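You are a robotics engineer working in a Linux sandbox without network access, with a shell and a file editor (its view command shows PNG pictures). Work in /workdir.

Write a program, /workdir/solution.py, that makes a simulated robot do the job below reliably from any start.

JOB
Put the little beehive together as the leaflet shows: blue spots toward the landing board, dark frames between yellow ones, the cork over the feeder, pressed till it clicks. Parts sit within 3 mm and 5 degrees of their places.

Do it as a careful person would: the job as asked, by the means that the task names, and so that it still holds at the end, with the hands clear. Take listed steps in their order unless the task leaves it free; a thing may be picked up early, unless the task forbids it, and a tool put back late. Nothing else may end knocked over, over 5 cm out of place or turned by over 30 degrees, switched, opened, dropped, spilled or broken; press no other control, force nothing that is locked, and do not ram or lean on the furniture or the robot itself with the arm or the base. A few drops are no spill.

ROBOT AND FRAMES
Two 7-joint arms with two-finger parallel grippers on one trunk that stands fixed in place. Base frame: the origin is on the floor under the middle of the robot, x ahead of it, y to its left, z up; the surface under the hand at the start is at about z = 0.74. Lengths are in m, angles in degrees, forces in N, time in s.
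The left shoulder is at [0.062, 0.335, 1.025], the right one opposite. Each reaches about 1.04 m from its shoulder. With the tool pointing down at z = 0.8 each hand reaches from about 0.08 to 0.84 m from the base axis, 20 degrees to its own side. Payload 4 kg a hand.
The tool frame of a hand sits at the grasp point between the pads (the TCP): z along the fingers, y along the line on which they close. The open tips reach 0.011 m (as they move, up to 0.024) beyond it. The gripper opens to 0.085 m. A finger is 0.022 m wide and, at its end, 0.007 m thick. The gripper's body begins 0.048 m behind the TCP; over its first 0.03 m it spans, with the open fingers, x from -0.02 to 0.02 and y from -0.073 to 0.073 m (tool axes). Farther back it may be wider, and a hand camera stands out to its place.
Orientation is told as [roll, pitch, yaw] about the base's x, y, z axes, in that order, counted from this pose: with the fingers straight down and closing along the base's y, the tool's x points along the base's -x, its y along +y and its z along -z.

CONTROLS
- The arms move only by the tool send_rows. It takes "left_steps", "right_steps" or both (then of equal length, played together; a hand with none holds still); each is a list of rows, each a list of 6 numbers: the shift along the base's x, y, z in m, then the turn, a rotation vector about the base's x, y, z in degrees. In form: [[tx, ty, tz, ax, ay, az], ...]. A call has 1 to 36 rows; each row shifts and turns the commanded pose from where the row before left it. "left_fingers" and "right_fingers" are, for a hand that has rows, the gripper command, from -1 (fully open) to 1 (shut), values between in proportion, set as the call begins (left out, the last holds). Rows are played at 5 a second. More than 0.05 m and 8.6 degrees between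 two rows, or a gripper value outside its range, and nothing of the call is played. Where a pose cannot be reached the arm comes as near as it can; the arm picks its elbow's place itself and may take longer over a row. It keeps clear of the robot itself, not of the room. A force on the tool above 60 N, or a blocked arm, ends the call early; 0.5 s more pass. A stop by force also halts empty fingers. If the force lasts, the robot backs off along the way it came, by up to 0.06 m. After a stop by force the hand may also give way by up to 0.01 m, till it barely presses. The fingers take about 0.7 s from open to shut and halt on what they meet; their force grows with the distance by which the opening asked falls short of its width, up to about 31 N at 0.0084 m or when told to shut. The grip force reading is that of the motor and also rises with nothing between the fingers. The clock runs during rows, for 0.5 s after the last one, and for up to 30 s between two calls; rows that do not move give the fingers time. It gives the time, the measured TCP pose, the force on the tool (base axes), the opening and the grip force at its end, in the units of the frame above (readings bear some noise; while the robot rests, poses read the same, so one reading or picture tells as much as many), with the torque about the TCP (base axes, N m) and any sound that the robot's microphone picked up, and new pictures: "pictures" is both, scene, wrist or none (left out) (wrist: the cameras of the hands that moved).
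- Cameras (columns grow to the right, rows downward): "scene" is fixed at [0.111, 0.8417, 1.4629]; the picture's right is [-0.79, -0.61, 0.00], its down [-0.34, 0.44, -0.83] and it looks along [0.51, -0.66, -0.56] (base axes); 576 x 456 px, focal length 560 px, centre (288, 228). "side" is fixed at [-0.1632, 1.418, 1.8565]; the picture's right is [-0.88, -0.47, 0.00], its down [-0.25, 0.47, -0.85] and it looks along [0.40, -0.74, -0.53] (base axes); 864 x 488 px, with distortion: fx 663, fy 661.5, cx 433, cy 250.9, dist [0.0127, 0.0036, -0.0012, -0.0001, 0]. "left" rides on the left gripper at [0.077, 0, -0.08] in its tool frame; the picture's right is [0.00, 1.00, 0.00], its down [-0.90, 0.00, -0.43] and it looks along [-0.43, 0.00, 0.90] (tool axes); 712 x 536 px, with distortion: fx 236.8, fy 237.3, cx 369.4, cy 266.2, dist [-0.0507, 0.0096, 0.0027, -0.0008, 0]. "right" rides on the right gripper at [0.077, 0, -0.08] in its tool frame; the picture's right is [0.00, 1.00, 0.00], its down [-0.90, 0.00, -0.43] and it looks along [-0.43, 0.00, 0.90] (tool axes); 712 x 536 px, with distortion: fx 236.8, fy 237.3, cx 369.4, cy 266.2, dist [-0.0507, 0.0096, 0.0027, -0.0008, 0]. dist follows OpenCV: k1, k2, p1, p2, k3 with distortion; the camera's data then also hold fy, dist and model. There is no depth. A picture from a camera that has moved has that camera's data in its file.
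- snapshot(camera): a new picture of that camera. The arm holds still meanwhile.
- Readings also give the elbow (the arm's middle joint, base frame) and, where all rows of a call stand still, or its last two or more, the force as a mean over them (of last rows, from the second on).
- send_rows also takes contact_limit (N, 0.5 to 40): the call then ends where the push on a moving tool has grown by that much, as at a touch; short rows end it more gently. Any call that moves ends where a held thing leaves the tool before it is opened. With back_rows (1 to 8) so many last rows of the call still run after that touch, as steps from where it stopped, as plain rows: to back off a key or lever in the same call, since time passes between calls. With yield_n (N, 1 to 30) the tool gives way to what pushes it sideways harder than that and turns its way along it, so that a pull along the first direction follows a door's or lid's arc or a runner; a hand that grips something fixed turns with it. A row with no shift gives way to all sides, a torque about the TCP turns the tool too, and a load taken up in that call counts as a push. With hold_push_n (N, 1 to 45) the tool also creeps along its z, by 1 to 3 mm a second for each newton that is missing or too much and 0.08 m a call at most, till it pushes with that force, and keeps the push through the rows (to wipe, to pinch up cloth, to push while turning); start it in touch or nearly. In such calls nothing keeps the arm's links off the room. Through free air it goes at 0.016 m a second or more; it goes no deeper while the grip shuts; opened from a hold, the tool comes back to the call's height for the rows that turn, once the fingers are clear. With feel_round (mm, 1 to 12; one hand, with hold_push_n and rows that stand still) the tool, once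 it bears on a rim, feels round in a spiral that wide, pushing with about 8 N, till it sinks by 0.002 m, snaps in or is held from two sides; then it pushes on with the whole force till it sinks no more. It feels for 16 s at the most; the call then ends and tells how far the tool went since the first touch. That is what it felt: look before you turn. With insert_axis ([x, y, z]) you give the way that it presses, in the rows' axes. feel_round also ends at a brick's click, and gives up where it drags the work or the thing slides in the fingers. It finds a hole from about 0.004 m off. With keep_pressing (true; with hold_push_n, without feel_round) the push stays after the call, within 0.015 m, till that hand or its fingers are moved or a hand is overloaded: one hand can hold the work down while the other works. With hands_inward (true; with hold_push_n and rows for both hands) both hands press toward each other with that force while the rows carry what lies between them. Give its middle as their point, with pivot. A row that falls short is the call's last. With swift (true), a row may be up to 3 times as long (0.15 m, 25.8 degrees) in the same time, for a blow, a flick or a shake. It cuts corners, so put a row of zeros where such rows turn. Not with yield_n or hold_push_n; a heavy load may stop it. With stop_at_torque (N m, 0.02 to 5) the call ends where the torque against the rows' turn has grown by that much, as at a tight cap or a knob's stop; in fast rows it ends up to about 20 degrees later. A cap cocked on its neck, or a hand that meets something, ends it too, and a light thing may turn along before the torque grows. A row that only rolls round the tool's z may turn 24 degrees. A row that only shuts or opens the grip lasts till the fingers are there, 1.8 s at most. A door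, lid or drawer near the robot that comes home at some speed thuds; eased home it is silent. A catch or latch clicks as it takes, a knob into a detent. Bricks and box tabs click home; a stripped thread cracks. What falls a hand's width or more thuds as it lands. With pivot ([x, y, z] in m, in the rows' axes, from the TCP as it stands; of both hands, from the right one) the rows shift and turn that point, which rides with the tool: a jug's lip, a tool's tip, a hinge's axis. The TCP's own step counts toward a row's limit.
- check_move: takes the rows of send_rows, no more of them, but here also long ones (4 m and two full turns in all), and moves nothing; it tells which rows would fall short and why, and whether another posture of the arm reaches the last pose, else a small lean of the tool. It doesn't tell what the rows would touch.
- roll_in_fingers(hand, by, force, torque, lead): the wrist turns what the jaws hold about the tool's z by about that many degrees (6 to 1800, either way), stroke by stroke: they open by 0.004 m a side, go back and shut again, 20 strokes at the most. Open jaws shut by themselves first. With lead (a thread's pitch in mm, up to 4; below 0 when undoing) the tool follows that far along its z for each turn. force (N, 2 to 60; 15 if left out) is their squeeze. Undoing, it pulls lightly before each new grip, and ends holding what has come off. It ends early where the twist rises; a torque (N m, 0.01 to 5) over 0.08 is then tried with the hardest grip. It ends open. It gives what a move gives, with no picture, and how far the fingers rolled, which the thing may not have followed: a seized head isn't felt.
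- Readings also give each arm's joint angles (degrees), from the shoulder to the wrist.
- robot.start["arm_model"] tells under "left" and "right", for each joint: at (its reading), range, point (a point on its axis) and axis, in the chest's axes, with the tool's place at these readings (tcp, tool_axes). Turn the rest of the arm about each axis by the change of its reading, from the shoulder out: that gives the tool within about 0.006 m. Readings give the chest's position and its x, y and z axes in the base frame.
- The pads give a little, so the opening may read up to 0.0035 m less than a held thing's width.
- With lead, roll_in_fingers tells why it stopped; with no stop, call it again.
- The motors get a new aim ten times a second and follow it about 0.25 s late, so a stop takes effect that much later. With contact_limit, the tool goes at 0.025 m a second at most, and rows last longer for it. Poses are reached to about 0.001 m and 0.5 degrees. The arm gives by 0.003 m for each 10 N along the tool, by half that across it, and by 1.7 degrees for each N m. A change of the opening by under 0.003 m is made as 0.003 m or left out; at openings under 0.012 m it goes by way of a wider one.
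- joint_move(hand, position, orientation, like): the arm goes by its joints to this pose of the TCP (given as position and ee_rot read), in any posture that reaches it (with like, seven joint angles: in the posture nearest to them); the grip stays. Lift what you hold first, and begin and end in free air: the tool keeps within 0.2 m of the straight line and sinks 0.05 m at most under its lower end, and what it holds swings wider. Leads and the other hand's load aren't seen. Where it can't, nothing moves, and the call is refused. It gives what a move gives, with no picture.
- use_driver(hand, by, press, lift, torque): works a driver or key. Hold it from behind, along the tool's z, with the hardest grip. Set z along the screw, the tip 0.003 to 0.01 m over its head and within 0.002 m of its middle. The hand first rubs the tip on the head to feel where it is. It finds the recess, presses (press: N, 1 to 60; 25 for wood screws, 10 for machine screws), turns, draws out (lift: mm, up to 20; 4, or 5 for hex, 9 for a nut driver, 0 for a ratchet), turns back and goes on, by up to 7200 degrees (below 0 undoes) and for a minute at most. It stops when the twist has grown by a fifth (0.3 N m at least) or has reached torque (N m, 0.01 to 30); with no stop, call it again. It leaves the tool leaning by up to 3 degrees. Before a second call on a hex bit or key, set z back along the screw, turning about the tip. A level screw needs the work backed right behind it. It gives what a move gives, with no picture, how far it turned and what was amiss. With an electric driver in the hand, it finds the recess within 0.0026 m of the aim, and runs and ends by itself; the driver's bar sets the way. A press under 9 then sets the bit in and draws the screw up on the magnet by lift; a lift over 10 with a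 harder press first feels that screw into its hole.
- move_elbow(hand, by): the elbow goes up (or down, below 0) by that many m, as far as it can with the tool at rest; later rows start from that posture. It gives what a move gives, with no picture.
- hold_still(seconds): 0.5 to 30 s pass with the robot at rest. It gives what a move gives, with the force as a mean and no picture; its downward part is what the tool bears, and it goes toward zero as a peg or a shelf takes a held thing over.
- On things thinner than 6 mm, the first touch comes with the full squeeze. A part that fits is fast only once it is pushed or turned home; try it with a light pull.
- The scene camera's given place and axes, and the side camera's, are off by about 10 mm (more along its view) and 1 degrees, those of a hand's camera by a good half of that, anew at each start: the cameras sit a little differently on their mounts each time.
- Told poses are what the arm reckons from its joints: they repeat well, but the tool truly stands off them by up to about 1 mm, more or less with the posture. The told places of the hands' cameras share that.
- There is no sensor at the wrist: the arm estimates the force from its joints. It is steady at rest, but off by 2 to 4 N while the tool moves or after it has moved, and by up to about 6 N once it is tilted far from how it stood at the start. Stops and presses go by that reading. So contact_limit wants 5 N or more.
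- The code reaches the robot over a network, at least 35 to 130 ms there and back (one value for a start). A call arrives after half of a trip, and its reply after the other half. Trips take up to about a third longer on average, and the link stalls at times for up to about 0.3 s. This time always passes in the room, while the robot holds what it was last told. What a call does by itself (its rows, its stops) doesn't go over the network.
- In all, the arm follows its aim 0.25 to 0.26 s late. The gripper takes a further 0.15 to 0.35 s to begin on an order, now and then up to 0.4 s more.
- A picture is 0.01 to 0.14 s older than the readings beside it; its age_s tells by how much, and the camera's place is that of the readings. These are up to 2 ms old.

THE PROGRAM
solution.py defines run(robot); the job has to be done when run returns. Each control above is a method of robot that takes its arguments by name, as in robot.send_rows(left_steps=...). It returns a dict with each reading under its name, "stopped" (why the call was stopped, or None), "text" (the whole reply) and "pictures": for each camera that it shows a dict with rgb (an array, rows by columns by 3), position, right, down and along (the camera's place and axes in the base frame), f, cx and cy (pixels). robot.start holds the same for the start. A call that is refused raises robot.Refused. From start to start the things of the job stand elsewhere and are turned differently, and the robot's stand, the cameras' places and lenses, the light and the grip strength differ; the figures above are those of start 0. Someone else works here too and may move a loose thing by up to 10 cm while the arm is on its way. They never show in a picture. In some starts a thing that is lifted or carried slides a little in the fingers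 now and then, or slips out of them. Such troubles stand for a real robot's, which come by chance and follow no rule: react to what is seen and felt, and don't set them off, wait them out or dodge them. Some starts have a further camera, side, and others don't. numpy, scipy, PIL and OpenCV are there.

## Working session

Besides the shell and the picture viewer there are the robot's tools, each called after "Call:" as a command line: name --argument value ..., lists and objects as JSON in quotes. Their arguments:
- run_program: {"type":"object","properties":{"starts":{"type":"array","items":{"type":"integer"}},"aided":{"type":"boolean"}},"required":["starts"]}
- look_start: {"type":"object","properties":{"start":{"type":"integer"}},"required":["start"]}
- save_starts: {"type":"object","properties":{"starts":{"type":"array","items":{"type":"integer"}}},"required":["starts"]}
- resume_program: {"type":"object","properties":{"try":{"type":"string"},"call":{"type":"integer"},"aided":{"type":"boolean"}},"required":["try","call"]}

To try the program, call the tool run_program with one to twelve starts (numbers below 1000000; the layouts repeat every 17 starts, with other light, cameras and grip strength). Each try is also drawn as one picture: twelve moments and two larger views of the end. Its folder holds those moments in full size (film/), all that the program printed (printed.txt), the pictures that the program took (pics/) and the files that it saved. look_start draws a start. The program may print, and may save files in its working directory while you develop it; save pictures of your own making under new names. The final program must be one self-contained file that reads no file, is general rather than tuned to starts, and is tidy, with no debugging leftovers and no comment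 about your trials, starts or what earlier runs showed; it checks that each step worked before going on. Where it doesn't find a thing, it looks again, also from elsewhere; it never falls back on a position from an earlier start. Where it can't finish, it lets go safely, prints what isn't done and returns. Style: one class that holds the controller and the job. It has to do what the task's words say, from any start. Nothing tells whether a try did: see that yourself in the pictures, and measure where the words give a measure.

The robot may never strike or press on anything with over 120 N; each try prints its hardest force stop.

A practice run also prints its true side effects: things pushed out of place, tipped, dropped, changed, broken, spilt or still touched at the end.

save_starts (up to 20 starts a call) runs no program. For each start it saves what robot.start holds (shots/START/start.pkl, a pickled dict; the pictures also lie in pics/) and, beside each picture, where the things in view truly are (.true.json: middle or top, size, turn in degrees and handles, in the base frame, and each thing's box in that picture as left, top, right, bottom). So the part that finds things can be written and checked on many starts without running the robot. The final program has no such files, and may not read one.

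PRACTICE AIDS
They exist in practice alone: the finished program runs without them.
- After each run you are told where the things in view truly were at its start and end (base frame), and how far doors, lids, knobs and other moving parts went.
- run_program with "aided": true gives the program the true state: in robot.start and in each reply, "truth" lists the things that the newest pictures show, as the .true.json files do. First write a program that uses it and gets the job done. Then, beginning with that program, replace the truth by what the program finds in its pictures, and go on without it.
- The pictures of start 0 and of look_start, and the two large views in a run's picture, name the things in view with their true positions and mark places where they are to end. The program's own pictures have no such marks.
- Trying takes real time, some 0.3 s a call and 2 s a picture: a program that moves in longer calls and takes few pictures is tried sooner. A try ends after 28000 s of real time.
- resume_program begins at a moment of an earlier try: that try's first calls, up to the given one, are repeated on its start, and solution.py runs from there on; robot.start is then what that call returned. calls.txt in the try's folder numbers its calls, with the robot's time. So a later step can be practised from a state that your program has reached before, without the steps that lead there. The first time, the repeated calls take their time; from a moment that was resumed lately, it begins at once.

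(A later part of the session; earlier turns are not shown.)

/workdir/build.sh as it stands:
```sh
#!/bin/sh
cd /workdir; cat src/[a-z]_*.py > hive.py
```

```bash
            return pose @ pose_of(yaw=np.degrees(np.arctan2(pose[2, 1], pose[2, 0])))
        pose = nearest_turn(name, pose, last)
        if name == 'body' and sum(self.blue_end(picture, pose) for picture in pictures) < -1.5:
            return pose @ pose_of(yaw=180)
        return pose

    def locate(self, name):
        """Find a part that is not where it should be, however it lies."""
        last = self.poses.pop(name)
        try:
            for distance, bearing in SEARCH_SPOTS:
                spot = carry(pose_of(*carry(last, shape_of(name).middle), yaw=bearing), np.array([distance, 0, 0]))
                pose = self.comb(name, spot, last) if distance == 0 or self.bare_table[cells(spot)] else None
                if pose is not None:
                    last = pose
                    return
        finally:
            self.poses[name] = last
        raise Trouble(f'the {name} is nowhere to be seen', name)

    # Setting a part upright again

    def resting_places(self, name):
        """Poses in which a part may be left, and the cost of each. Those on its side are steps toward the upright."""
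        model, small = shape_of(name), name == 'cork' or name in INSERTS
        spots = next(filter(None, (self.free_places(name, margin * (1 + 1.5 * small)) for margin in (0.025, 0.015, 0.008))), [])
        spots = sorted(spots, key=lambda spot: apart(spot, self.poses[name])[0] + 0.3 * self.random.random())[:70]
        slant = 90 if small else 45
        postures = [np.eye(4)] + [pose_of(**{axis: angle}) for axis in ('roll', 'pitch') for angle in (-slant, slant)]
        places, costs = [], []
        for spot, posture_ in product(spots, postures):
            place = spot @ pose_of(yaw=self.random.choice(model.turns)) @ posture_
            place = shifted(place, spot[:3, 3] - carry(place, model.middle))
            place = raised(place, self.table - carry(place, model.shell)[:, 2].min())
            if tilt(place) < 1:
                cost = 8 * (name == 'excluder')
            else:
                hands = [place @ pose_of(*model.middle, 0, 45, yaw) @ pose_of(yaw=flip)
                         for yaw in range(0, 360, 90) for flip in (0, 180)]
                cost = 14 + min(strain(hand, [at for at in hands if tilt(at) < 50]).min() for hand in HANDS)
            places.append(place)
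            costs.append(cost + apart(spot, self.poses[name])[0] / 0.2)
        for slot, turn in product(self.rack_vacancies(name) if name in INSERTS else [], model.turns):
            places.append(slot @ pose_of(yaw=turn))
            costs.append(1 + apart(slot, self.poses[name])[0] / 0.2)
        return np.array(places), np.array(costs)

    def best_rest(self, name, grips, costs):
        """The best hand, grip and resting place for a part, given the cost of each hand and grip so far."""
        places, place_costs = self.resting_places(name)
        if len(places) and len(grips):
            costs = costs + place_costs[:, None, None] + self.strains(grips, np.array([[place, raised(place, 0.08)] for place in places]))
            for k, grip in enumerate(grips):
                corners = np.concatenate([carry(grip.at, grid(*box)) for box in hand_boxes(grip.width + PLAY)])
                costs[(places[:, 2, :3] @ corners.T).min(1) + places[:, 2, 3] < self.table + MM, :, k] = np.inf
            for _ in range(60):
                place, hand, grip = np.unravel_index(costs.argmin(), costs.shape)
                if np.isinf(costs[place, hand, grip]):
                    break
                if np.isfinite(self.costs(name, [grips[grip]], self.passage(name, places[place]), False)[hand, 0]):
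                    return HANDS[hand], grips[grip], places[place]
                costs[place, :, grip] = np.inf
                costs[place] += 0.5
        raise Trouble(f'there is no way to put the {name} down', None if self.load else name)

    def put_back(self):
        """Leave the held part wherever that can be done."""
        name = self.load.name
        place = self.best_rest(name, [self.held_grip()], [[0 if hand == self.load.hand else np.inf] for hand in HANDS])[2]
        self.leave(name, place)

    def leave(self, name, place):
        self.put_down(place)
        self.strays = [other for other in self.strays if other != name] + [name] * int(tilt(place) > 1)

    def set_upright(self, name):
        """Take a part that lies askew, and leave it upright or at least nearer to that."""
        pose = self.poses[name]
        grips = [grip for grip in grips_of(name) if tilt(pose @ grip.at) < 62] + spare_grips(name, pose)
        costs = self.costs(name, grips, self.way_out(name), True) if grips else np.zeros((2, 0))
        costs += [grip.cost + self.random.random() + (tilt(pose @ grip.at) / 45) ** 2 for grip in grips]
        ranks = costs.min(0) + [np.clip(tilt(grip.at) - 45, 0, 30) / 4 for grip in grips]
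        kept = [k for k in np.argsort(ranks)[:150] if np.isfinite(ranks[k])]
        hand, grip, place = self.best_rest(name, [grips[k] for k in kept], costs[:, kept])
        self.go(hand, backed(pose @ grip.at, HOVER), grip.opening)
        self.lift(name, hand, grip)
        self.leave(name, place)
''')
sub('b_vision.py',"LEANS = ","# Where a lost part is looked for: how far from where it was last, and in which direction.\nSEARCH_SPOTS = [(0, 0), *product((0.15,), range(0, 360, 60)), *product((0.33,), range(0, 360, 40))]\nLEANS = ")
sub('d_look.py',"    def look(self","""    def measure_base(self, pictures, name):
        \"\"\"Measure a resting part in several pictures. Tells whether it was seen well.\"\"\"
        fit = self.compare(pictures, name, RESTING)
        seen_well = fit.grade > 0.7 and fit.seen > 0.3
        if seen_well:
            self.relocate(name, level(fit.pose, self.poses[name][2, 3]))
        return seen_well

    def look(self""")

open('src/h_job.py','w').write('''
    # The job

    def way_in(self, step):
        return self.passage(step.name, self.poses[step.base] @ step.place, step.entry)

    def misfit(self, step, pose):
        """The distance and the angle by which a pose is off a step's place."""
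        place = self.poses[step.base] @ step.place
        distance, angle = min((apart(pose, place @ pose_of(yaw=turn)) for turn in shape_of(step.name).turns),
                              key=lambda offs: offs[1])
        return distance, tilt(pose) / 2 if step.name == 'cork' else angle

    def fetch(self, step):
        """Take a step's part, by way of a stopover where no one grip does for the whole way."""
        name, end = step.name, self.way_in(step)
        direct = self.plan(name, self.way_out(name), end).cost
        if direct > 7:
            stopover = self.stopover(name, end)
            if stopover.cost + 4 < direct:
                self.set_aside(name, stopover.place)
            elif np.isinf(direct):
                self.set_upright(name)
                self.settle(step)
        self.take(name, self.way_in(step))

    def line_up(self, step):
        """Bring the held part to where it goes in. Returns its place."""
        hand, turn = self.load.hand, self.easiest(self.way_in(step))
        self.observe(hand, step.base, self.holding_at(self.way_in(step)[2] @ turn))
        hover = self.holding_at(self.way_in(step)[2] @ turn)
        if apart(self.hand_pose(hand), hover)[0] > 8 * MM:
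            self.go(hand, hover)
            self.look(hand, step.base)
        place, entry, _ = self.way_in(step) @ turn
        self.move(hand, self.holding_at(entry), 0.012)
        return place

    def push_in(self, step, place):
        """Push the held slide into its slot; a short way first, to see that it does not push the floor along."""
        hand, entry, floor = self.load.hand, self.hand_pose(self.load.hand), self.poses['floor']
        self.feel(hand, self.holding_at(place @ pose_of(0, -0.105, 2.5 * MM)), 12)
        self.look(hand, 'floor')
        if apart(floor, self.poses['floor'])[0] < 8 * MM:
            place = self.poses['floor'] @ step.place
            self.feel(hand, self.holding_at(place @ pose_of(0, 2 * MM, 1.5 * MM)), 12, 3 * MM)
        if apart(self.poses[step.name], place)[0] > 6 * MM:
            self.move(hand, entry, 0.008)
            raise Trouble('the slide does not go in')

    def seat(self, step, place):
        """Lower the held part onto its place."""
        hand, entry = self.load.hand, self.hand_pose(self.load.hand)
        if self.lower(place) > 8 * MM:
            self.move(hand, entry, 0.008)
            raise Trouble(f'the {step.name} does not sink home')

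    def press_cork(self):
        """Press the cork with shut fingers until it clicks. Returns the hand that did."""
        top = carry(self.poses['cork'], np.array([0, 0, shape_of('cork').boxes[:, 2].max()]))
        options = []
        for hand, yaw, lean in product(HANDS, range(0, 360, 30), (0, 8, 16)):
            at = backed(pose_of(*top, 0, lean, yaw), tip_depth(0))
            distance, angle = apart(self.hand_pose(hand), at)
            options.append((strain(hand, raised(at, HOVER))[0] + lean / 6 + 2 * distance + angle / 200, hand, at))
        _, hand, at = min(options, key=lambda option: option[0])
        self.go(hand, raised(at, HOVER), 0)
        self.feel(hand, raised(at, -2 * MM))
        for force in (26, 34, 42):
            if 'snap' not in self.heard:
                self.send(hand, [STILL] * 7, hold_push_n=force, insert_axis=[0, 0, -1])
        self.move(hand, raised(at, HOVER), 0.012)
        if 'snap' not in self.heard:
            raise Trouble('the cork does not click', 'cork')
        return hand

    def check(self, hand, step):
        """Measure a part that was just left against what it was put on: from two sides, and in doubt from a third."""
        name, pictures = step.name, []
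        for at in self.vantages(hand, [name] if name in HIDING_PARTS else [name, step.base], self.hand_pose(hand), self.gap(hand)):
            self.go(hand, at)
            pictures.append(self.photograph(hand))
            self.keep_track(pictures[-1], name)
            self.poses[name] = nearest_turn(name, self.poses[step.base] @ step.place, self.poses[name])
            if len(pictures) > 1:
                fit = self.compare(pictures, name, SEATED)
                allowed = 3 * MM if self.measure_base(pictures, step.base) else 4 * MM if name in HIDING_PARTS else 0
                distance, angle = self.misfit(step, fit.pose)
                self.note(name, fit, distance, angle, allowed)
                if fit.grade > 0.5 and distance < allowed and angle < 4:
                    self.poses[name] = level(fit.pose, (self.poses[step.base] @ step.place)[2, 3])
                    return
        raise Trouble(f'the {name} is not in its place', name)

    def note(self, *a):
        pass

    def is_home(self, step):
        distance, angle = self.misfit(step, self.poses[step.name])
        return not self.load and distance < (5.5 if step.name == 'cork' else 3) * MM and angle < 4

    def install(self, step):
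        if not self.is_home(step):
            if not self.load:
                if step.name == 'slide':
                    self.make_room()
                self.fetch(step)
            hand, place = self.load.hand, self.line_up(step)
            self.heard = ''
            (self.push_in if step.name == 'slide' else self.seat)(step, place)
            self.release(place)
            if step.name != 'cork':
                self.check(hand, step)
        if step.name == 'cork':
            self.check(self.press_cork(), step)
        self.hive.append(step.name)

    def settle(self, step):
        """Find the parts that have strayed, and set them upright."""
        for _ in range(6):
            if not self.strays:
                return
            name = self.strays[0]
            if name in self.hive:
                self.find_hive()
            else:
                self.locate(name)
            if tilt(self.poses[name]) < 3 or (name == step.name and self.is_home(step)):
                self.poses[name] = level(self.poses[name], self.poses[name][2, 3])
                self.strays.remove(name)
            else:
                self.set_upright(name)
        raise Trouble(f'the {self.strays[0]} does not come upright')

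    def find_hive(self):
        name = self.anchor()
        pictures = self.ring(self.poses[name][:3, 3], self.table + 0.35, 0.08, 4)
        fits = [fit for picture in pictures
                for fit in self.search(picture, name, self.poses[name][:3, 3], (0.25, 0.25), SOUGHT)[:1]]
        if not fits:
            raise Trouble('the hive is not where it was')
        pose = max(fits, key=lambda fit: fit.grade * fit.seen).pose
        self.relocate(name, nearest_turn(name, level(pose, self.poses[name][2, 3]), self.poses[name]))

    def draw_back(self):
        """Lift the hands that are low."""
        for hand in HANDS:
            if self.hand_pose(hand)[2, 3] < 1.0:
                self.follow(hand, self.line_to(hand, raised(self.hand_pose(hand), 0.05), 0.012))

    def attempt(self, step):
        """Do a step. After trouble, take stock and do it anew; a part that is still held gets one more try as it is."""
        held_before = None
        for troubles in range(MOST_TROUBLES + 1):
            try:
                if troubles:
                    self.draw_back()
                if self.load and (self.load is held_before or self.strays or self.load.name != step.name):
                    self.put_back()
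                held_before = self.load
                self.settle(step)
                return self.install(step)
            except (Trouble, self.robot.Refused) as trouble:
                print(trouble)
                if getattr(trouble, 'part', None) not in (None, *self.strays):
                    self.strays.insert(0, trouble.part)
        raise Trouble(f'the {step.name} cannot be put in its place')

    def clear_away(self):
        """Let go of what is held, and take the hands out of the way."""
        for _ in range(3):
            try:
                if self.load:
                    self.put_back()
                for hand in HANDS:
                    self.park(hand)
                return
            except (Trouble, self.robot.Refused):
                self.draw_back()

    def assemble(self):
        try:
            self.survey()
            for step in STEPS:
                self.attempt(step)
        except (Trouble, self.robot.Refused) as trouble:
            print(f'{trouble}; not done:', ', '.join(step.name for step in STEPS if step.name not in self.hive))
        self.clear_away()
''')
sub('b_vision.py',"PLAY = 7 * MM\n","PLAY = 7 * MM\nMOST_TROUBLES = 8\n")
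E
./build.sh; python -c "import hive"; python - <<'E'
from ed import *
s=open('devrun.py').read()
a=s.index("    def note(s,name"); b=s.index("    def study(")
s=s[:a]+'''    def note(s,name,fit,d,a,allowed): log('  CHECK',name,'g %.2f s %.2f off %.1f %.1f allowed %.0f'%(fit.grade,fit.seen,d*1e3,a,allowed*1e3),s.terr(name,fit.pose))
    def note_fit(s,name,fit):
        c=carry(fit.pose,shape_of(name).middle); ts=[t for t in (s.raw if s.truth else []) if NM.get(t['name'])==name.rstrip(' 12')]
        t=min(ts,key=lambda t:np.linalg.norm(t['centre']-c)) if ts else None
        log('  FOUND',name,'met %.2f s %.2f'%(fit.met,fit.seen),nums(fit.pose),'tilt %.0f'%tilt(fit.pose),t and 'true tilt %d err %s'%(t['tilt'],((c-t['centre'])*1e3).round(1)))
    def mark(s,tag):
        log('=== %s  (call %d)'%(tag,s.robot.n))
        pickle.dump({k:v for k,v in s.__dict__.items() if k!='robot'},open('state%03d.pkl'%s.robot.n,'wb'))
    def guarded(s,f,*a):
        try: return f(*a)
        except Exception as e: log('!!! TROUBLE',repr(e)[:150]); raise
    def install(s,step): s.mark('INSTALL '+step.name); s.guarded(super().install,step)
    def settle(s,step):
        if s.strays: s.mark('SETTLE %s'%s.strays)
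        s.guarded(super().settle,step)
    def set_upright(s,name): s.mark('UPRIGHT '+name); super().set_upright(name)
    def put_back(s): s.mark('PUT BACK'); s.guarded(super().put_back)
    def put_down(s,place): log('== put_down',nums(place)); super().put_down(place)
    def ring(s,*a): log('  RING first',s.npic+1,*a); return super().ring(*a)
    def lift(s,name,hand,grip):
        log('== lift',name,hand,'cost %.1f w %.0f'%(grip.cost,grip.width*1e3),nums(grip.at),'lean %.0f'%tilt(s.poses[name]@grip.at)); super().lift(name,hand,grip)
    def best_site(s):
        r=super().best_site(); log('SITE',nums(r.pose),r.stays,r.blockers); return r
    def lower(s,place): h=super().lower(place); log('  LOWER high %.1f'%(h*1e3)); return h
    drops={}
    def travel(s,hand,goal,gap=None):
        if s.load and s.load.name in s.drops and not s.strays and apart(goal,s.hand_pose(hand))[0]>.12:
            share=s.drops.pop(s.load.name); way=s.route(hand,goal,0)
            poses=[p for o,t in zip(way,way[1:]) if (o!=t).any() for p in between(o,t,.025)]
            d=np.cumsum([apart(a,c)[0] for a,c in zip([s.hand_pose(hand)]+poses,poses)]); k=int(np.searchsorted(d,share*d[-1]))
            s.follow(hand,poses[:k+1]); load=s.load; s.load=None; log('### INJECTED DROP',load.name,share)
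            s.follow(hand,poses[k+1:k+4] or poses[-1:],load.width+.004); s.poses[load.name]=s.hand_pose(hand)@load.grip
            raise Trouble('injected',load.name)
        super().travel(hand,goal,gap)
'''+s[b:]
s=s.replace("s.load.measured,","").replace("from dev import tposes","from dev import tposes,NM").replace("'hive','load')","'hive','load','strays')")
open('devrun.py','w').write(s)
s=open('t_fake.py').read()
s=s.replace("""    def reach_for(s,name,end):
        h,g=super().reach_for(name,end); s.w=g.width; s.events.append('%s:%s%d'%(name[:2],h[0],abs(numbers_of(g.at)[4]))); return h,g""","""    def reach_for(s,name,h,g):
        super().reach_for(name,h,g); s.w=g.width; s.events.append('%s:%s%d'%(name[:2],h[0],tilt(g.at)))""").replace("        if s.load: s.load.measured=True\n","")
open('t_fake.py','w').write(s)
E
timeout 500 python t_fake.py 3 16 2>&1 | cut -c1-250
cat > t_resc.py <<'E'
from t_fake import *
from t_st import *
fits=pickle.load(open('fits.pkl','rb'))
for run,name,k,spot in rings('023')[:-1]:
    b,pics,T=load_ring(run,k,1); W=pickle.load(open(f'runs/{run}/world.pkl','rb')); b.bare_table=W['bare_table']; b.rack_places=W['rack_places']
    P=max(fits[run,k][1],key=lambda f:(f.met-.45)*f.seen).pose; b.poses[name]=P; b.strays=[name]; f=Fake(b); t=time.time(); out=[]
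    try:
        for i in range(3):
            f.set_upright(name); out.append(nums(f.poses[name]))
            if not f.strays: break
    except Trouble as e: out.append(str(e))
    print(run,name,'tilt %.0f'%tilt(P),'%.0fs'%(time.time()-t),f.events,'w %.0f'%(f.w*1e3),'worst %.1f'%f.worst,*out,flush=True)
E
timeout 500 python t_resc.py
```

```text
3 ok t503 cpu42 worst1.4 sl:r0 co:r14 fl:l0 sl:r0 bo:l0 fe:l0 ex:l0 ho:l0 ho:l14 br:l0 br:r14 co:r14 co:r27 ro:l0
16 ok t458 cpu41 worst2.7 co:r14 fl:l0 sl:l0 bo:l0 fe:l14 ex:l0 ho:l0 ho:l0 br:l0 br:l0 co:l14 co:l0 ro:l0
023_start29 excluder tilt 19 2s ['ex:l15'] w 10 worst 0.4 [369.9 -193.6 815.2 | 0.0 0.0 -90.2]
023_start29 brood frame 2 tilt 8 3s ['br:l0'] w 8 worst 0.0 [420.0 100.0 807.2 | 0.0 0.0 180.0]
023_start29 honey frame 2 tilt 89 1s ['ho:l75'] w 32 worst 3.2 [380.0 100.0 807.2 | 0.0 0.0 -120.0]
023_start29 feeder tilt 1 2s ['fe:l14'] w 8 worst 0.1 [420.0 100.0 805.2 | 0.0 0.0 0.0]
023_start30 brood frame 2 tilt 4 3s ['br:l0'] w 19 worst 0.0 [440.0 140.0 808.1 | 0.0 0.0 165.0]
023_start30 brood frame 1 tilt 5 2s ['br:l0'] w 32 worst 0.0 [440.0 180.0 808.1 | 0.0 0.0 0.0]
023_start30 honey frame 1 tilt 90 1s ['ho:l75'] w 32 worst 3.7 [440.0 20.0 808.1 | 0.0 0.0 -90.0]
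023_start31 honey frame 1 tilt 1 2s ['ho:l0'] w 32 worst 0.0 [420.0 160.0 807.6 | 0.0 0.0 135.0]
023_start31 brood frame 2 tilt 25 2s ['br:l45'] w 20 worst 0.0 [780.0 -60.0 807.6 | 0.0 0.0 -165.0]
023_start31 excluder tilt 2 1s ['ex:r30'] w 10 worst 0.1 [419.9 -59.9 815.6 | 0.0 0.0 90.0]
023_start31 honey frame 2 tilt 1 3s ['ho:l0'] w 8 worst 0.0 [420.0 140.0 807.6 | 0.0 0.0 45.0]
```

```bash
cd /workdir && ./build.sh && wc -l src/*.py hive.py && cat sol_full.py && cat devrun.py && cat lg.sh
```

```text
   351 src/a_head.py
   458 src/b_vision.py
   150 src/c_move.py
   105 src/d_look.py
   188 src/e_handle.py
    74 src/f_room.py
   236 src/g_lost.py
   188 src/h_job.py
     4 src/z_tail.py
  1754 hive.py
  3508 total
import sys; sys.path.insert(0,'/workdir')
from devrun import *
def run(robot):
    try: fresh(robot).assemble()
    except Exception: log(traceback.format_exc())
import pickle,time,traceback
from hive import *
import hive
from dev import tposes,NM
np.set_printoptions(precision=4,suppress=True,linewidth=220)
def nums(p): n=numbers_of(p); return '[%.1f %.1f %.1f | %.1f %.1f %.1f]'%(*(n[:3]*1e3),*n[3:])
def log(*a):
    with open('log.txt','a') as f: print(*a,file=f)
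class Dev(HiveBuilder):
    npic=0; truth=None
    def photograph(s,hand):
        r=s.robot.snapshot(camera=hand); p=s.picture_from(hand,r['pictures'][hand])
        s.npic+=1
        if r.get('truth'): s.truth=tposes(r['truth']); s.raw=r['truth']
        pickle.dump(dict(hand=hand,lens=p.lens,reading={k:v for k,v in s.reading.items() if k not in('pictures','truth','arm_model')},truth=r.get('truth'),
             state={k:getattr(s,k) for k in('poses','mounts','table','table_tints','hive','load','strays')}),open('p%03d.pkl'%s.npic,'wb'))
        log('PIC',s.npic,hand,nums(p.at),'t',s.reading['t'])
        return p
    def send(s,hand,rows,gap=None,aim=None,**o):
        try: return super().send(hand,rows,gap,aim,**o)
        finally:
            r=s.reading; snd=r.get('heard')
            log('  send',hand[0],len(rows),gap,o or '',nums(s.hand_pose(hand)),'F',r[hand+'_force'],'g',r[hand+'_finger_gap'],'J',np.round(r[hand+'_joint angles']).astype(int).tolist(),(r['stopped'] or '')[:90],snd or '')
    def terr(s,name,pose):
        if not s.truth: return ''
        c=[t for k,t in s.truth.items() if k.rstrip(' 12')==name.rstrip(' 12')]
        if not c: return ''
        t=nearest_turn(name,min(c,key=lambda t:apart(t,pose)[0]),pose)
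        return 'err '+nums(inverse(t)@pose)
    def sight(s,picture,name): s.lastfit=super().sight(picture,name); return s.lastfit
    def look(s,hand,name):
        old=dict(s.poses); f=super().look(hand,name)
        log('  look',name,f,'g %.2f s %.2f'%(s.lastfit.grade,s.lastfit.seen),'chg',nums(inverse(old[name])@s.poses[name]),s.terr(name,s.poses[name]))
        if s.load: n=s.load.name; log('  held',n,'chg',nums(inverse(old[n])@s.poses[n]),s.terr(n,s.poses[n]))
        for k in old:
            if k!=name and not(s.load and s.load.name==k) and not(k in s.hive and name in s.hive) and apart(old[k],s.poses[k])[0]>.006: log('  MOVED',k,nums(old[k]),nums(s.poses[k]),s.terr(k,s.poses[k]))
        return f
    def note(s,name,fit,d,a,allowed): log('  CHECK',name,'g %.2f s %.2f off %.1f %.1f allowed %.0f'%(fit.grade,fit.seen,d*1e3,a,allowed*1e3),s.terr(name,fit.pose))
    def note_fit(s,name,fit):
        c=carry(fit.pose,shape_of(name).middle); ts=[t for t in (s.raw if s.truth else []) if NM.get(t['name'])==name.rstrip(' 12')]
        t=min(ts,key=lambda t:np.linalg.norm(t['centre']-c)) if ts else None
        log('  FOUND',name,'met %.2f s %.2f'%(fit.met,fit.seen),nums(fit.pose),'tilt %.0f'%tilt(fit.pose),t and 'true tilt %d err %s'%(t['tilt'],((c-t['centre'])*1e3).round(1)))
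    def mark(s,tag):
        log('=== %s  (call %d)'%(tag,s.robot.n))
        pickle.dump({k:v for k,v in s.__dict__.items() if k!='robot'},open('state%03d.pkl'%s.robot.n,'wb'))
    def guarded(s,f,*a):
        try: return f(*a)
        except Exception as e: log('!!! TROUBLE',repr(e)[:150]); raise
    def install(s,step): s.mark('INSTALL '+step.name); s.guarded(super().install,step)
    def settle(s,step):
        if s.strays: s.mark('SETTLE %s'%s.strays)
        s.guarded(super().settle,step)
    def set_upright(s,name): s.mark('UPRIGHT '+name); super().set_upright(name)
    def put_back(s): s.mark('PUT BACK'); s.guarded(super().put_back)
    def put_down(s,place): log('== put_down',nums(place)); super().put_down(place)
    def ring(s,*a): log('  RING first',s.npic+1,*a); return super().ring(*a)
    def lift(s,name,hand,grip):
        log('== lift',name,hand,'cost %.1f w %.0f'%(grip.cost,grip.width*1e3),nums(grip.at),'lean %.0f'%tilt(s.poses[name]@grip.at)); super().lift(name,hand,grip)
    def best_site(s):
        r=super().best_site(); log('SITE',nums(r.pose),r.stays,r.blockers); return r
    def lower(s,place): h=super().lower(place); log('  LOWER high %.1f'%(h*1e3)); return h
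    drops={}
    def travel(s,hand,goal,gap=None):
        if s.load and s.load.name in s.drops and not s.strays and apart(goal,s.hand_pose(hand))[0]>.12:
            share=s.drops.pop(s.load.name); way=s.route(hand,goal,0)
            poses=[p for o,t in zip(way,way[1:]) if (o!=t).any() for p in between(o,t,.025)]
            d=np.cumsum([apart(a,c)[0] for a,c in zip([s.hand_pose(hand)]+poses,poses)]); k=int(np.searchsorted(d,share*d[-1]))
            s.follow(hand,poses[:k+1]); load=s.load; s.load=None; log('### INJECTED DROP',load.name,share)
            s.follow(hand,poses[k+1:k+4] or poses[-1:],load.width+.004); s.poses[load.name]=s.hand_pose(hand)@load.grip
            raise Trouble('injected',load.name)
        super().travel(hand,goal,gap)
    def study(s,pics):
        m=super().study(pics); log('missing',m,'table',s.table)
        pickle.dump({k:getattr(s,k) for k in('poses','mounts','table','bare_table','rack_places')},open('world.pkl','wb')); return m

class Counted:
    def __init__(s,robot,start=None,n=0): s.r=robot; s.n=n; s.start=start or robot.start; s.Refused=robot.Refused
    def __getattr__(s,k):
        f=getattr(s.r,k)
        def call(**a): s.n+=1; return f(**a)
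        return call
def fresh(robot):
    pickle.dump(robot.start,open('start.pkl','wb')); return Dev(Counted(robot))
def resumed(robot,run,call):
    start=pickle.load(open(f'/workdir/runs/{run}/start.pkl','rb')); pickle.dump(start,open('start.pkl','wb'))
    b=Dev(Counted(robot,start,call)); b.__dict__.update(pickle.load(open(f'/workdir/runs/{run}/state{call:03d}.pkl','rb'))); return b
#!/bin/sh
grep -v "  send\|^PIC" /workdir/runs/$1/log.txt | grep -v "^  File\|^    " | cut -c1-${2:-150}
```

```bash
cd /workdir && cat src/a_head.py
```

```text
"""Put the little beehive together with two arms and their hand cameras.

The parts are known as sets of blocks and edges. They are found by colour and
measured by their edges, on the table and in the fingers. Poses are 4 x 4
matrices. A hand's frame has its origin at the TCP and, with the fingers
pointing down, the axes of the base.
"""
from functools import cache
from itertools import product
from types import SimpleNamespace as Record

import cv2
import numpy as np
from scipy.ndimage import distance_transform_edt
from scipy.optimize import least_squares
from scipy.spatial import KDTree
from scipy.spatial.transform import Rotation

MM = 0.001
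TABLE_HEIGHT = 0.74
HANDS = ('left', 'right')
SHOULDERS = {'left': np.array([0.06, 0.335, 1.025]), 'right': np.array([0.06, -0.335, 1.025])}
UPPER_ARM, FOREARM, WRIST_TO_TCP = 0.4208, 0.3144, 0.3095
FULL_OPENING = 0.085
EASY_JOINTS = np.array([(-60, -20, -1, 42, -50, 35, -100), (65, 80, 1, 125, 50, 95, 100)])
JOINT_LIMITS = np.array([(-90, -45, -2, 20, -100, 15, -155), (80, 100, 2, 142, 100, 113, 155)])
STILL = [0.0] * 6
MAP_CORNER, MAP_CELL, MAP_SIZE = np.array([0.1, -0.8]), 0.002, (500, 850)

# Middle and tolerance of log(red / green), log(blue / green) and log(brightness),
# all counted from the colour of the table top.
COLOURS = {
    'table': ((0.00, 0.00, -0.15), (0.05, 0.07, 0.60)),
    'wood': ((0.26, -0.13, -0.15), (0.09, 0.09, 0.35)),
    'cream': ((0.19, -0.28, 0.12), (0.07, 0.15, 0.25)),
    'yellow': ((0.28, -0.60, -0.05), (0.10, 0.35, 0.35)),
    'brown': ((0.29, -0.02, -0.65), (0.15, 0.17, 0.60)),
    'green': ((-0.60, -0.28, -0.70), (0.42, 0.25, 1.40)),
    'metal': ((0.07, 0.13, 0.05), (0.06, 0.07, 0.55)),
    'mesh': ((0.03, 0.17, -0.58), (0.07, 0.07, 0.35)),
    'black': ((0.20, -0.10, -2.20), (0.60, 0.60, 1.20)),
}


def pose_of(x=0.0, y=0.0, z=0.0, roll=0.0, pitch=0.0, yaw=0.0):
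    pose = np.eye(4)
    pose[:3, :3] = Rotation.from_euler('xyz', [roll, pitch, yaw], degrees=True).as_matrix()
    pose[:3, 3] = x, y, z
    return pose


def numbers_of(pose):
    """x, y, z, roll, pitch and yaw: the reverse of pose_of."""
    return np.r_[pose[:3, 3], Rotation.from_matrix(pose[:3, :3]).as_euler('xyz', degrees=True)]


def nudge(step):
    """The pose for a shift and a rotation vector in radians."""
    pose = pose_of(*step[:3])
    pose[:3, :3] = Rotation.from_rotvec(step[3:]).as_matrix()
    return pose


def step_of(pose):
    """The reverse of nudge."""
    return np.r_[pose[:3, 3], Rotation.from_matrix(pose[:3, :3]).as_rotvec()]


def nudged(pose, pivot, step):
    """The pose after a step that is told in the frame of the pivot."""
    return pivot @ nudge(step) @ inverse(pivot) @ pose


def level(pose, height):
    return pose_of(pose[0, 3], pose[1, 3], height, yaw=numbers_of(pose)[5])


def wrapped(degrees):
    return (degrees + 180) % 360 - 180


def shifted(pose, offset):
    moved = pose.copy()
    moved[:3, 3] += offset
    return moved


def raised(pose, height):
    return shifted(pose, [0, 0, height])


def backed(pose, distance):
    """A hand's pose, drawn back along its fingers."""
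    return pose @ pose_of(z=distance)


def tilt(pose):
    return np.degrees(np.arccos(np.clip(pose[2, 2], -1, 1)))


def inverse(pose):
    return np.linalg.inv(pose)


def carry(pose, points):
    """Points of a frame, told in the frame that its pose is given in."""
    return points @ pose[:3, :3].T + pose[:3, 3]


def apart(one, other):
    """Distance in m and angle in degrees between two poses."""
    turn = Rotation.from_matrix(one[:3, :3].T @ other[:3, :3]).magnitude()
    return np.linalg.norm(one[:3, 3] - other[:3, 3]), np.degrees(turn)


def grid(*axes):
    return np.stack(np.meshgrid(*axes, indexing='ij'), -1).reshape(-1, len(axes))


def inside(points, boxes, margin=0.0):
    """For each point and each box (low and high end on each axis): is it within?"""
    points = points[:, None]
    return ((points > boxes[..., 0] - margin) & (points < boxes[..., 1] + margin)).all(-1)


def hidden(points, eye, boxes):
    """Which points have one of the boxes between them and the eye?"""
    way = eye - points
    way = np.where(abs(way) < 1e-9, 1e-9, way)[:, None]
    low = (boxes[..., 0] + 0.4 * MM - points[:, None]) / way
    high = (boxes[..., 1] - 0.4 * MM - points[:, None]) / way
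    enter, leave = np.minimum(low, high).max(-1), np.maximum(low, high).min(-1)
    return ((leave > np.maximum(enter, 0)) & (enter < 1)).any(1)


def shell(boxes, spacing):
    """Points all over the faces of the boxes."""
    found = []
    for box in boxes:
        points = grid(*(np.linspace(low, high, int((high - low) / spacing) + 2) for low, high in box))
        found.append(points[~inside(points, box[None], -1e-6)[:, 0]])
    return np.concatenate(found)


def outline(x0, x1, y0, y1, z):
    return [(x0, y0, z), (x1, y0, z), (x1, y1, z), (x0, y1, z), (x0, y0, z)]


def skirt(x, y0, y1, z0, z1):
    """The lower and the upright edges of a block."""
    return [outline(-x, x, y0, y1, z0)] + [[(side * x, y, z0), (side * x, y, z1)] for side in (-1, 1) for y in (y0, y1)]


def circle(x, radius, z):
    return [(x + radius * np.cos(a), radius * np.sin(a), z) for a in np.linspace(0, 2 * np.pi, 25)]


def walls(outer_x, outer_y, inner_x, inner_y, z0, z1, colour):
    return [(-outer_x, outer_x, -outer_y, -inner_y, z0, z1, colour),
            (-outer_x, outer_x, inner_y, outer_y, z0, z1, colour),
            (-outer_x, -inner_x, -inner_y, inner_y, z0, z1, colour),
            (inner_x, outer_x, -inner_y, inner_y, z0, z1, colour)]


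def traced(lines):
    """Points along chains of corners, and the direction at each."""
    points, tangents = [], []
    for line in lines:
        for start, end in zip(np.array(line) * MM, np.array(line[1:]) * MM):
            length = np.linalg.norm(end - start)
            count = max(1, 20 // len(line), int(length / (3.5 * MM)))
            points.append(start + np.outer(np.arange(count) + 0.5, end - start) / count)
            tangents += [(end - start) / length] * count
    tangents = np.array(tangents)
    return Record(points=np.concatenate(points), tangents=tangents, lengthwise=abs(tangents[:, 0]) > 0.7)


def shape(blocks, lines, low_lines=(), holds=(), turns=(0,)):
    """A part's model from measures in mm.

    blocks: x0, x1, y0, y1, z0, z1 and the colour from above.
    lines: chains of corners along the sharp edges that show from above.
    low_lines: its other edges.
    holds: x, y, height of the finger tips, yaw, width, opening and cost.
    turns: the yaws that leave it looking the same.
    """
    boxes = np.array([block[:6] for block in blocks], float).reshape(-1, 3, 2) * MM
    spots, colours, weights = [], [], []
    for box, block in zip(boxes, blocks):
        if block[6] is None:
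            continue
        counts = np.clip((box[:2, 1] - box[:2, 0]) / (7 * MM), 1, 12).astype(int)
        sides = [low + (high - low) * (np.arange(n) + 0.5) / n for (low, high), n in zip(box, counts)]
        top = grid(*sides, [box[2, 1]])
        top = top[~hidden(top, np.array([0, 0, 100.0]), boxes)]
        spots.append(top)
        colours += [block[6]] * len(top)
        weights += [1 / np.sqrt(len(top))] * len(top) if len(top) else []
    (x0, y0), (x1, y1) = boxes[:, :2, 0].min(0) - 5 * MM, boxes[:, :2, 1].max(0) + 5 * MM
    rim = grid(np.linspace(x0, x1, 9), np.linspace(y0, y1, 9), [spots[0][0, 2]])
    rim = rim[np.isin(rim[:, 0], (x0, x1)) | np.isin(rim[:, 1], (y0, y1))]
    return Record(boxes=boxes, rim=rim, edges=traced(lines), all_edges=traced([*lines, *low_lines]),
                  spots=np.concatenate(spots), colours=np.array(colours), weights=np.array(weights) / sum(weights),
                  shell=shell(boxes, 12 * MM), middle=(boxes[..., 0].min(0) + boxes[..., 1].max(0)) / 2,
                  holds=holds, turns=turns)


def insert(half, colour, tab_colour, lower, openings=(), marks=()):
    """A thing that hangs by the ends of its top bar; z counts from the bar's underside."""
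    thick, wide, depth = lower
    ends = [[(-x, side * y, z), (x, side * y, z)]
            for x, y, z in ((2, 57, 8), (2, 15.9, 22), (2.5, 16.3, 8.5)) for side in (-1, 1)]
    return shape([(-half, half, -57, 57, 0, 8.5, colour), (-4, 4, -16, 16, 8.5, 22, tab_colour),
                  (-thick, thick, -wide, wide, -depth, 0, None)],
                 [outline(-half, half, -57, 57, 8.5), outline(-3.9, 3.9, -15.7, 15.7, 22), *ends, *openings],
                 [*skirt(half, -57, 57, 0, 8.5), *skirt(3.9, -16, 16, 8.5, 22), *skirt(thick, -wide, wide, -depth, 0), *marks],
                 [(0, 0, 10, 90, 8, 26, 0), (0, 0, 10, 90, 8, 16, 2)], (0, 180))


COMB = [[(x, -40, 0), (x, -40, -62), (x, 40, -62), (x, 40, 0)] for x in (-9, 9)]
SHAPES = {
    'floor': shape(
        [(-111, 111, -70, 70, 14, 27, 'wood'), (-92, 92, -51, 51, 27, 32, 'wood'),
         (-75, 75, -38, 38, 30, 32.5, 'mesh'), (-148, -111, -45, 45, 21, 27, 'cream'),
         (-111, -78, -70, 70, 0, 15, None), (78, 111, -70, 70, 0, 15, None), (-78, 78, 58, 70, 0, 15, None)],
        [outline(-111, 111, -70, 70, 27), outline(-74.8, 74.8, -37.8, 37.8, 32.5),
         [(-111, -45, 27), (-148, -45, 27), (-148, 45, 27), (-111, 45, 27)]],
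        holds=[(-5, 0, 33.5, yaw, 30, 30, 0) for yaw in (0, 90)]),
    'slide': shape(
        [(-75, 75, -70, 56, 0, 6.5, 'metal'), (-82, 82, -78, -70, 0, 18, 'wood'),
         (-7, 7, -104, -78, 0, 23.5, 'brown')],
        [[(-75, -64, 6.5), (-75, 48, 6.5)], [(75, -64, 6.5), (75, 48, 6.5)], [(-66, 56, 6.5), (66, 56, 6.5)],
         outline(-81.8, 81.8, -77.9, -70.2, 17.8), outline(-6.5, 6.5, -103.5, -78.5, 23.5)],
        skirt(81.8, -77.9, -70.2, 0, 17.8),
        [(0, -92.5, 4, 90, 14, 36, 0)]),
    'body': shape(
        walls(105, 64, 93, 58, 0, 103, 'cream')
        + [(-93, 93, -58, -52, 0, 74, None), (-93, 93, 52, 58, 0, 74, None)],
        [outline(-104.9, 104.9, -63.9, 63.9, 103), outline(-93.1, 93.1, -58.1, 58.1, 103)],
        skirt(105, -64, 64, 0, 103),
        [(0, y, 85, 0, 6, 30, 0) for y in (-61, 61)] + [(x, 0, 74, 90, 12, 36, 1) for x in (-99, 99)]),
    'rack': shape(
        walls(148, 64, 136, 52, 0, 76, 'wood'),
        [outline(-147.8, 147.8, -63.9, 63.9, 76), outline(-136.1, 136.1, -52.2, 52.2, 76)], turns=(0, 180)),
    'feeder': insert(16, 'green', 'green', (15, 49.5, 66), [outline(-13, 13, y, y + 27.6, 8.5) for y in (18, -45.6)]),
    'excluder': insert(5, 'metal', 'metal', (2, 50.5, 66)),
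    'honey frame': insert(10, 'yellow', 'wood', (9.5, 46, 68), marks=COMB),
    'brood frame': insert(10, 'brown', 'wood', (9.5, 46, 68), marks=COMB),
    'cover': shape(
        [(-105, 105, -64, 64, 6, 14, 'wood'), (-92, 92, -57, 57, 0, 6, None),
         (-44, 24, -8, 8, 14, 30, 'brown'), (64, 80, -8, 8, 12, 14.5, 'black')],
        [outline(-105, 105, -64, 64, 14), circle(72, 12, 14), outline(-44, 23.7, -7.5, 7.5, 30)],
        [*skirt(105, -64, 64, 6, 14), outline(-92, 92, -57, 57, 0), circle(72, 12, 0)],
        [(0, 0, 16, 0, 16, 40, 0), (-10, 0, 16, 90, 68, 85, 3)]),
    'cork': shape(
        [(-13.5, 13.5, -7, 7, 8, 23.3, 'wood'), (-7, 7, -13.5, 13.5, 8, 23.3, 'wood'),
         (-10.5, 10.5, -10.5, 10.5, 8, 23.3, None), (-8, 8, -8, 8, 0, 8, None)],
        [circle(0, 14.8, 23.2), circle(0, 14.9, 8.3)],
        [circle(0, 11, 0)],
        [(0, 0, 11, yaw, 30, 50, 0) for yaw in range(0, 180, 30)], tuple(range(0, 360, 30))),
    'roof': shape(
        [(-113.5, 113.5, -72.5, 72.5, 0, 36, None), (-118, 118, -78, 78, 36, 38, None),
         (-118, 118, -60, 60, 38, 43, 'metal'), (-118, 118, -40, 40, 43, 49, 'metal'),
         (-118, 118, -22, 22, 49, 54.5, None), (-116, 116, -9, 9, 54.5, 75, 'brown')],
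        [[(-118, -10, 58), (-118, -78.2, 37.6), (118, -78.2, 37.6), (118, -10, 58)],
         [(-118, 10, 58), (-118, 78.2, 37.6), (118, 78.2, 37.6), (118, 10, 58)],
         outline(-115.4, 115.4, -7.6, 7.6, 75)],
        skirt(113.5, -72.5, 72.5, 0, 36),
        [(0, 0, 61, 0, 18, 42, 0)], (0, 180)),
}


def tip_depth(gap):
    """How far the finger tips reach beyond the TCP."""
    return 0.024 - 0.013 * ((gap - 0.013) / 0.072) ** 2


def hand_boxes(gap):
    """The gripper at an opening; the last three are the wrist and what it carries."""
    half, tip = gap / 2 / MM, -tip_depth(gap) / MM
    knuckle = 53 + half / 2
    side = [(-11, 11, half, half + 7.5, tip, tip + 14), (-11, 11, half, half + 10, tip + 14, tip + 37),
            (-15, 15, half, half + 22, tip + 27, tip + 50),
            (-20, 20, half, (half + 22 + knuckle) / 2, tip + 40, 50), (-20, 20, 0, knuckle, 40, 80)]
    other_side = [(x0, x1, -y1, -y0, z0, z1) for x0, x1, y0, y1, z0, z1 in side]
    wrist = [(-38, 54, -40, 40, 70, 130), (-46, 46, -46, 46, 130, 300), (-90, -38, -24, 24, 72, 130)]
    return np.array(side + other_side + wrist, float).reshape(-1, 3, 2) * MM


@cache
def hand_shell(gap):
    return shell(hand_boxes(gap), 9 * MM)


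def posture(hand, poses):
    """The arm's joint angles for each pose, with the elbow straight above the line from shoulder to wrist."""
    poses = np.reshape(poses, (-1, 4, 4))
    side = 1 if hand == 'left' else -1
    reach = poses[:, :3, 3] + WRIST_TO_TCP * poses[:, :3, 2] - SHOULDERS[hand]
    heading = np.arctan2(reach[:, 1], reach[:, 0])
    bend = ((reach ** 2).sum(1) - UPPER_ARM ** 2 - FOREARM ** 2) / (2 * UPPER_ARM * FOREARM)
    elbow = np.arccos(np.clip(bend, -1, 1))
    shoulder = (np.arctan2(np.hypot(reach[:, 0], reach[:, 1]), reach[:, 2])
                - np.arctan2(FOREARM * np.sin(elbow), UPPER_ARM + FOREARM * np.cos(elbow)))
    forearm = Rotation.from_euler('ZY', np.c_[heading, shoulder + elbow]).inv().as_matrix()
    wrist = forearm @ poses[:, :3, :3] * [1, -1, -1]
    return np.degrees(np.c_[-side * heading, shoulder, 0 * heading, elbow,
                            side * np.arctan2(wrist[:, 1, 2], wrist[:, 0, 2]), np.arccos(wrist[:, 2, 2]),
                            side * np.arctan2(wrist[:, 2, 1], -wrist[:, 2, 0])])


def strain(hand, poses):
    """0 for poses that the arm takes with ease, more near its limits and infinite beyond them."""
    joints = posture(hand, poses)
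    over = np.maximum((EASY_JOINTS[0] - joints) / (EASY_JOINTS[0] - JOINT_LIMITS[0]),
                      (joints - EASY_JOINTS[1]) / (JOINT_LIMITS[1] - EASY_JOINTS[1])).clip(0)
    return np.where(over.max(1) < 1, 6 * (over ** 2).sum(1), np.inf)


def between(start, end, stride):
    """Poses from one set of six numbers to another, at most a stride apart and easing in and out."""
    change = end - start
    count = int(np.ceil(max(np.linalg.norm(change[:3]) / stride, np.linalg.norm(change[3:]) / (180 * stride))))
    shares = np.r_[(np.arange(count) + 0.5) / max(count, 1), 1] if count > 1 else [1]
    return [pose_of(*(start + share * change)) for share in shares]


def cells(points):
    """Row and column in the map of the table."""
    found = np.round((points[..., :2] - MAP_CORNER) / MAP_CELL).astype(int).clip(0, np.array(MAP_SIZE) - 1)
    return found[..., 0], found[..., 1]


def project(picture, points):
    """Pixels of points given in the base frame, and which of them are in the picture."""
    local = (points - picture.eye[:3, 3]) @ picture.eye[:3, :3]
    x, y = local[:, :2].T / np.maximum(local[:, 2], MM)
    lens = picture.lens
    k1, k2, p1, p2 = lens['dist'][:4]
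    square = np.minimum(x * x + y * y, 6)
    scale = 1 + k1 * square + k2 * square ** 2
    u = lens['f'] * (x * scale + 2 * p1 * x * y + p2 * (square + 2 * x * x)) + lens['cx']
    v = lens['fy'] * (y * scale + p1 * (square + 2 * y * y) + 2 * p2 * x * y) + lens['cy']
    rows, columns = lens['rgb'].shape[:2]
    within = (local[:, 2] > 0.02) & (square < 3.6) & (u > 6) & (u < columns - 7) & (v > 6) & (v < rows - 7)
    return np.c_[u, v], within


def sample(image, pixels):
    pixels = pixels.astype(np.float32)
    return cv2.remap(image, pixels[..., 0], pixels[..., 1], cv2.INTER_LINEAR)
```

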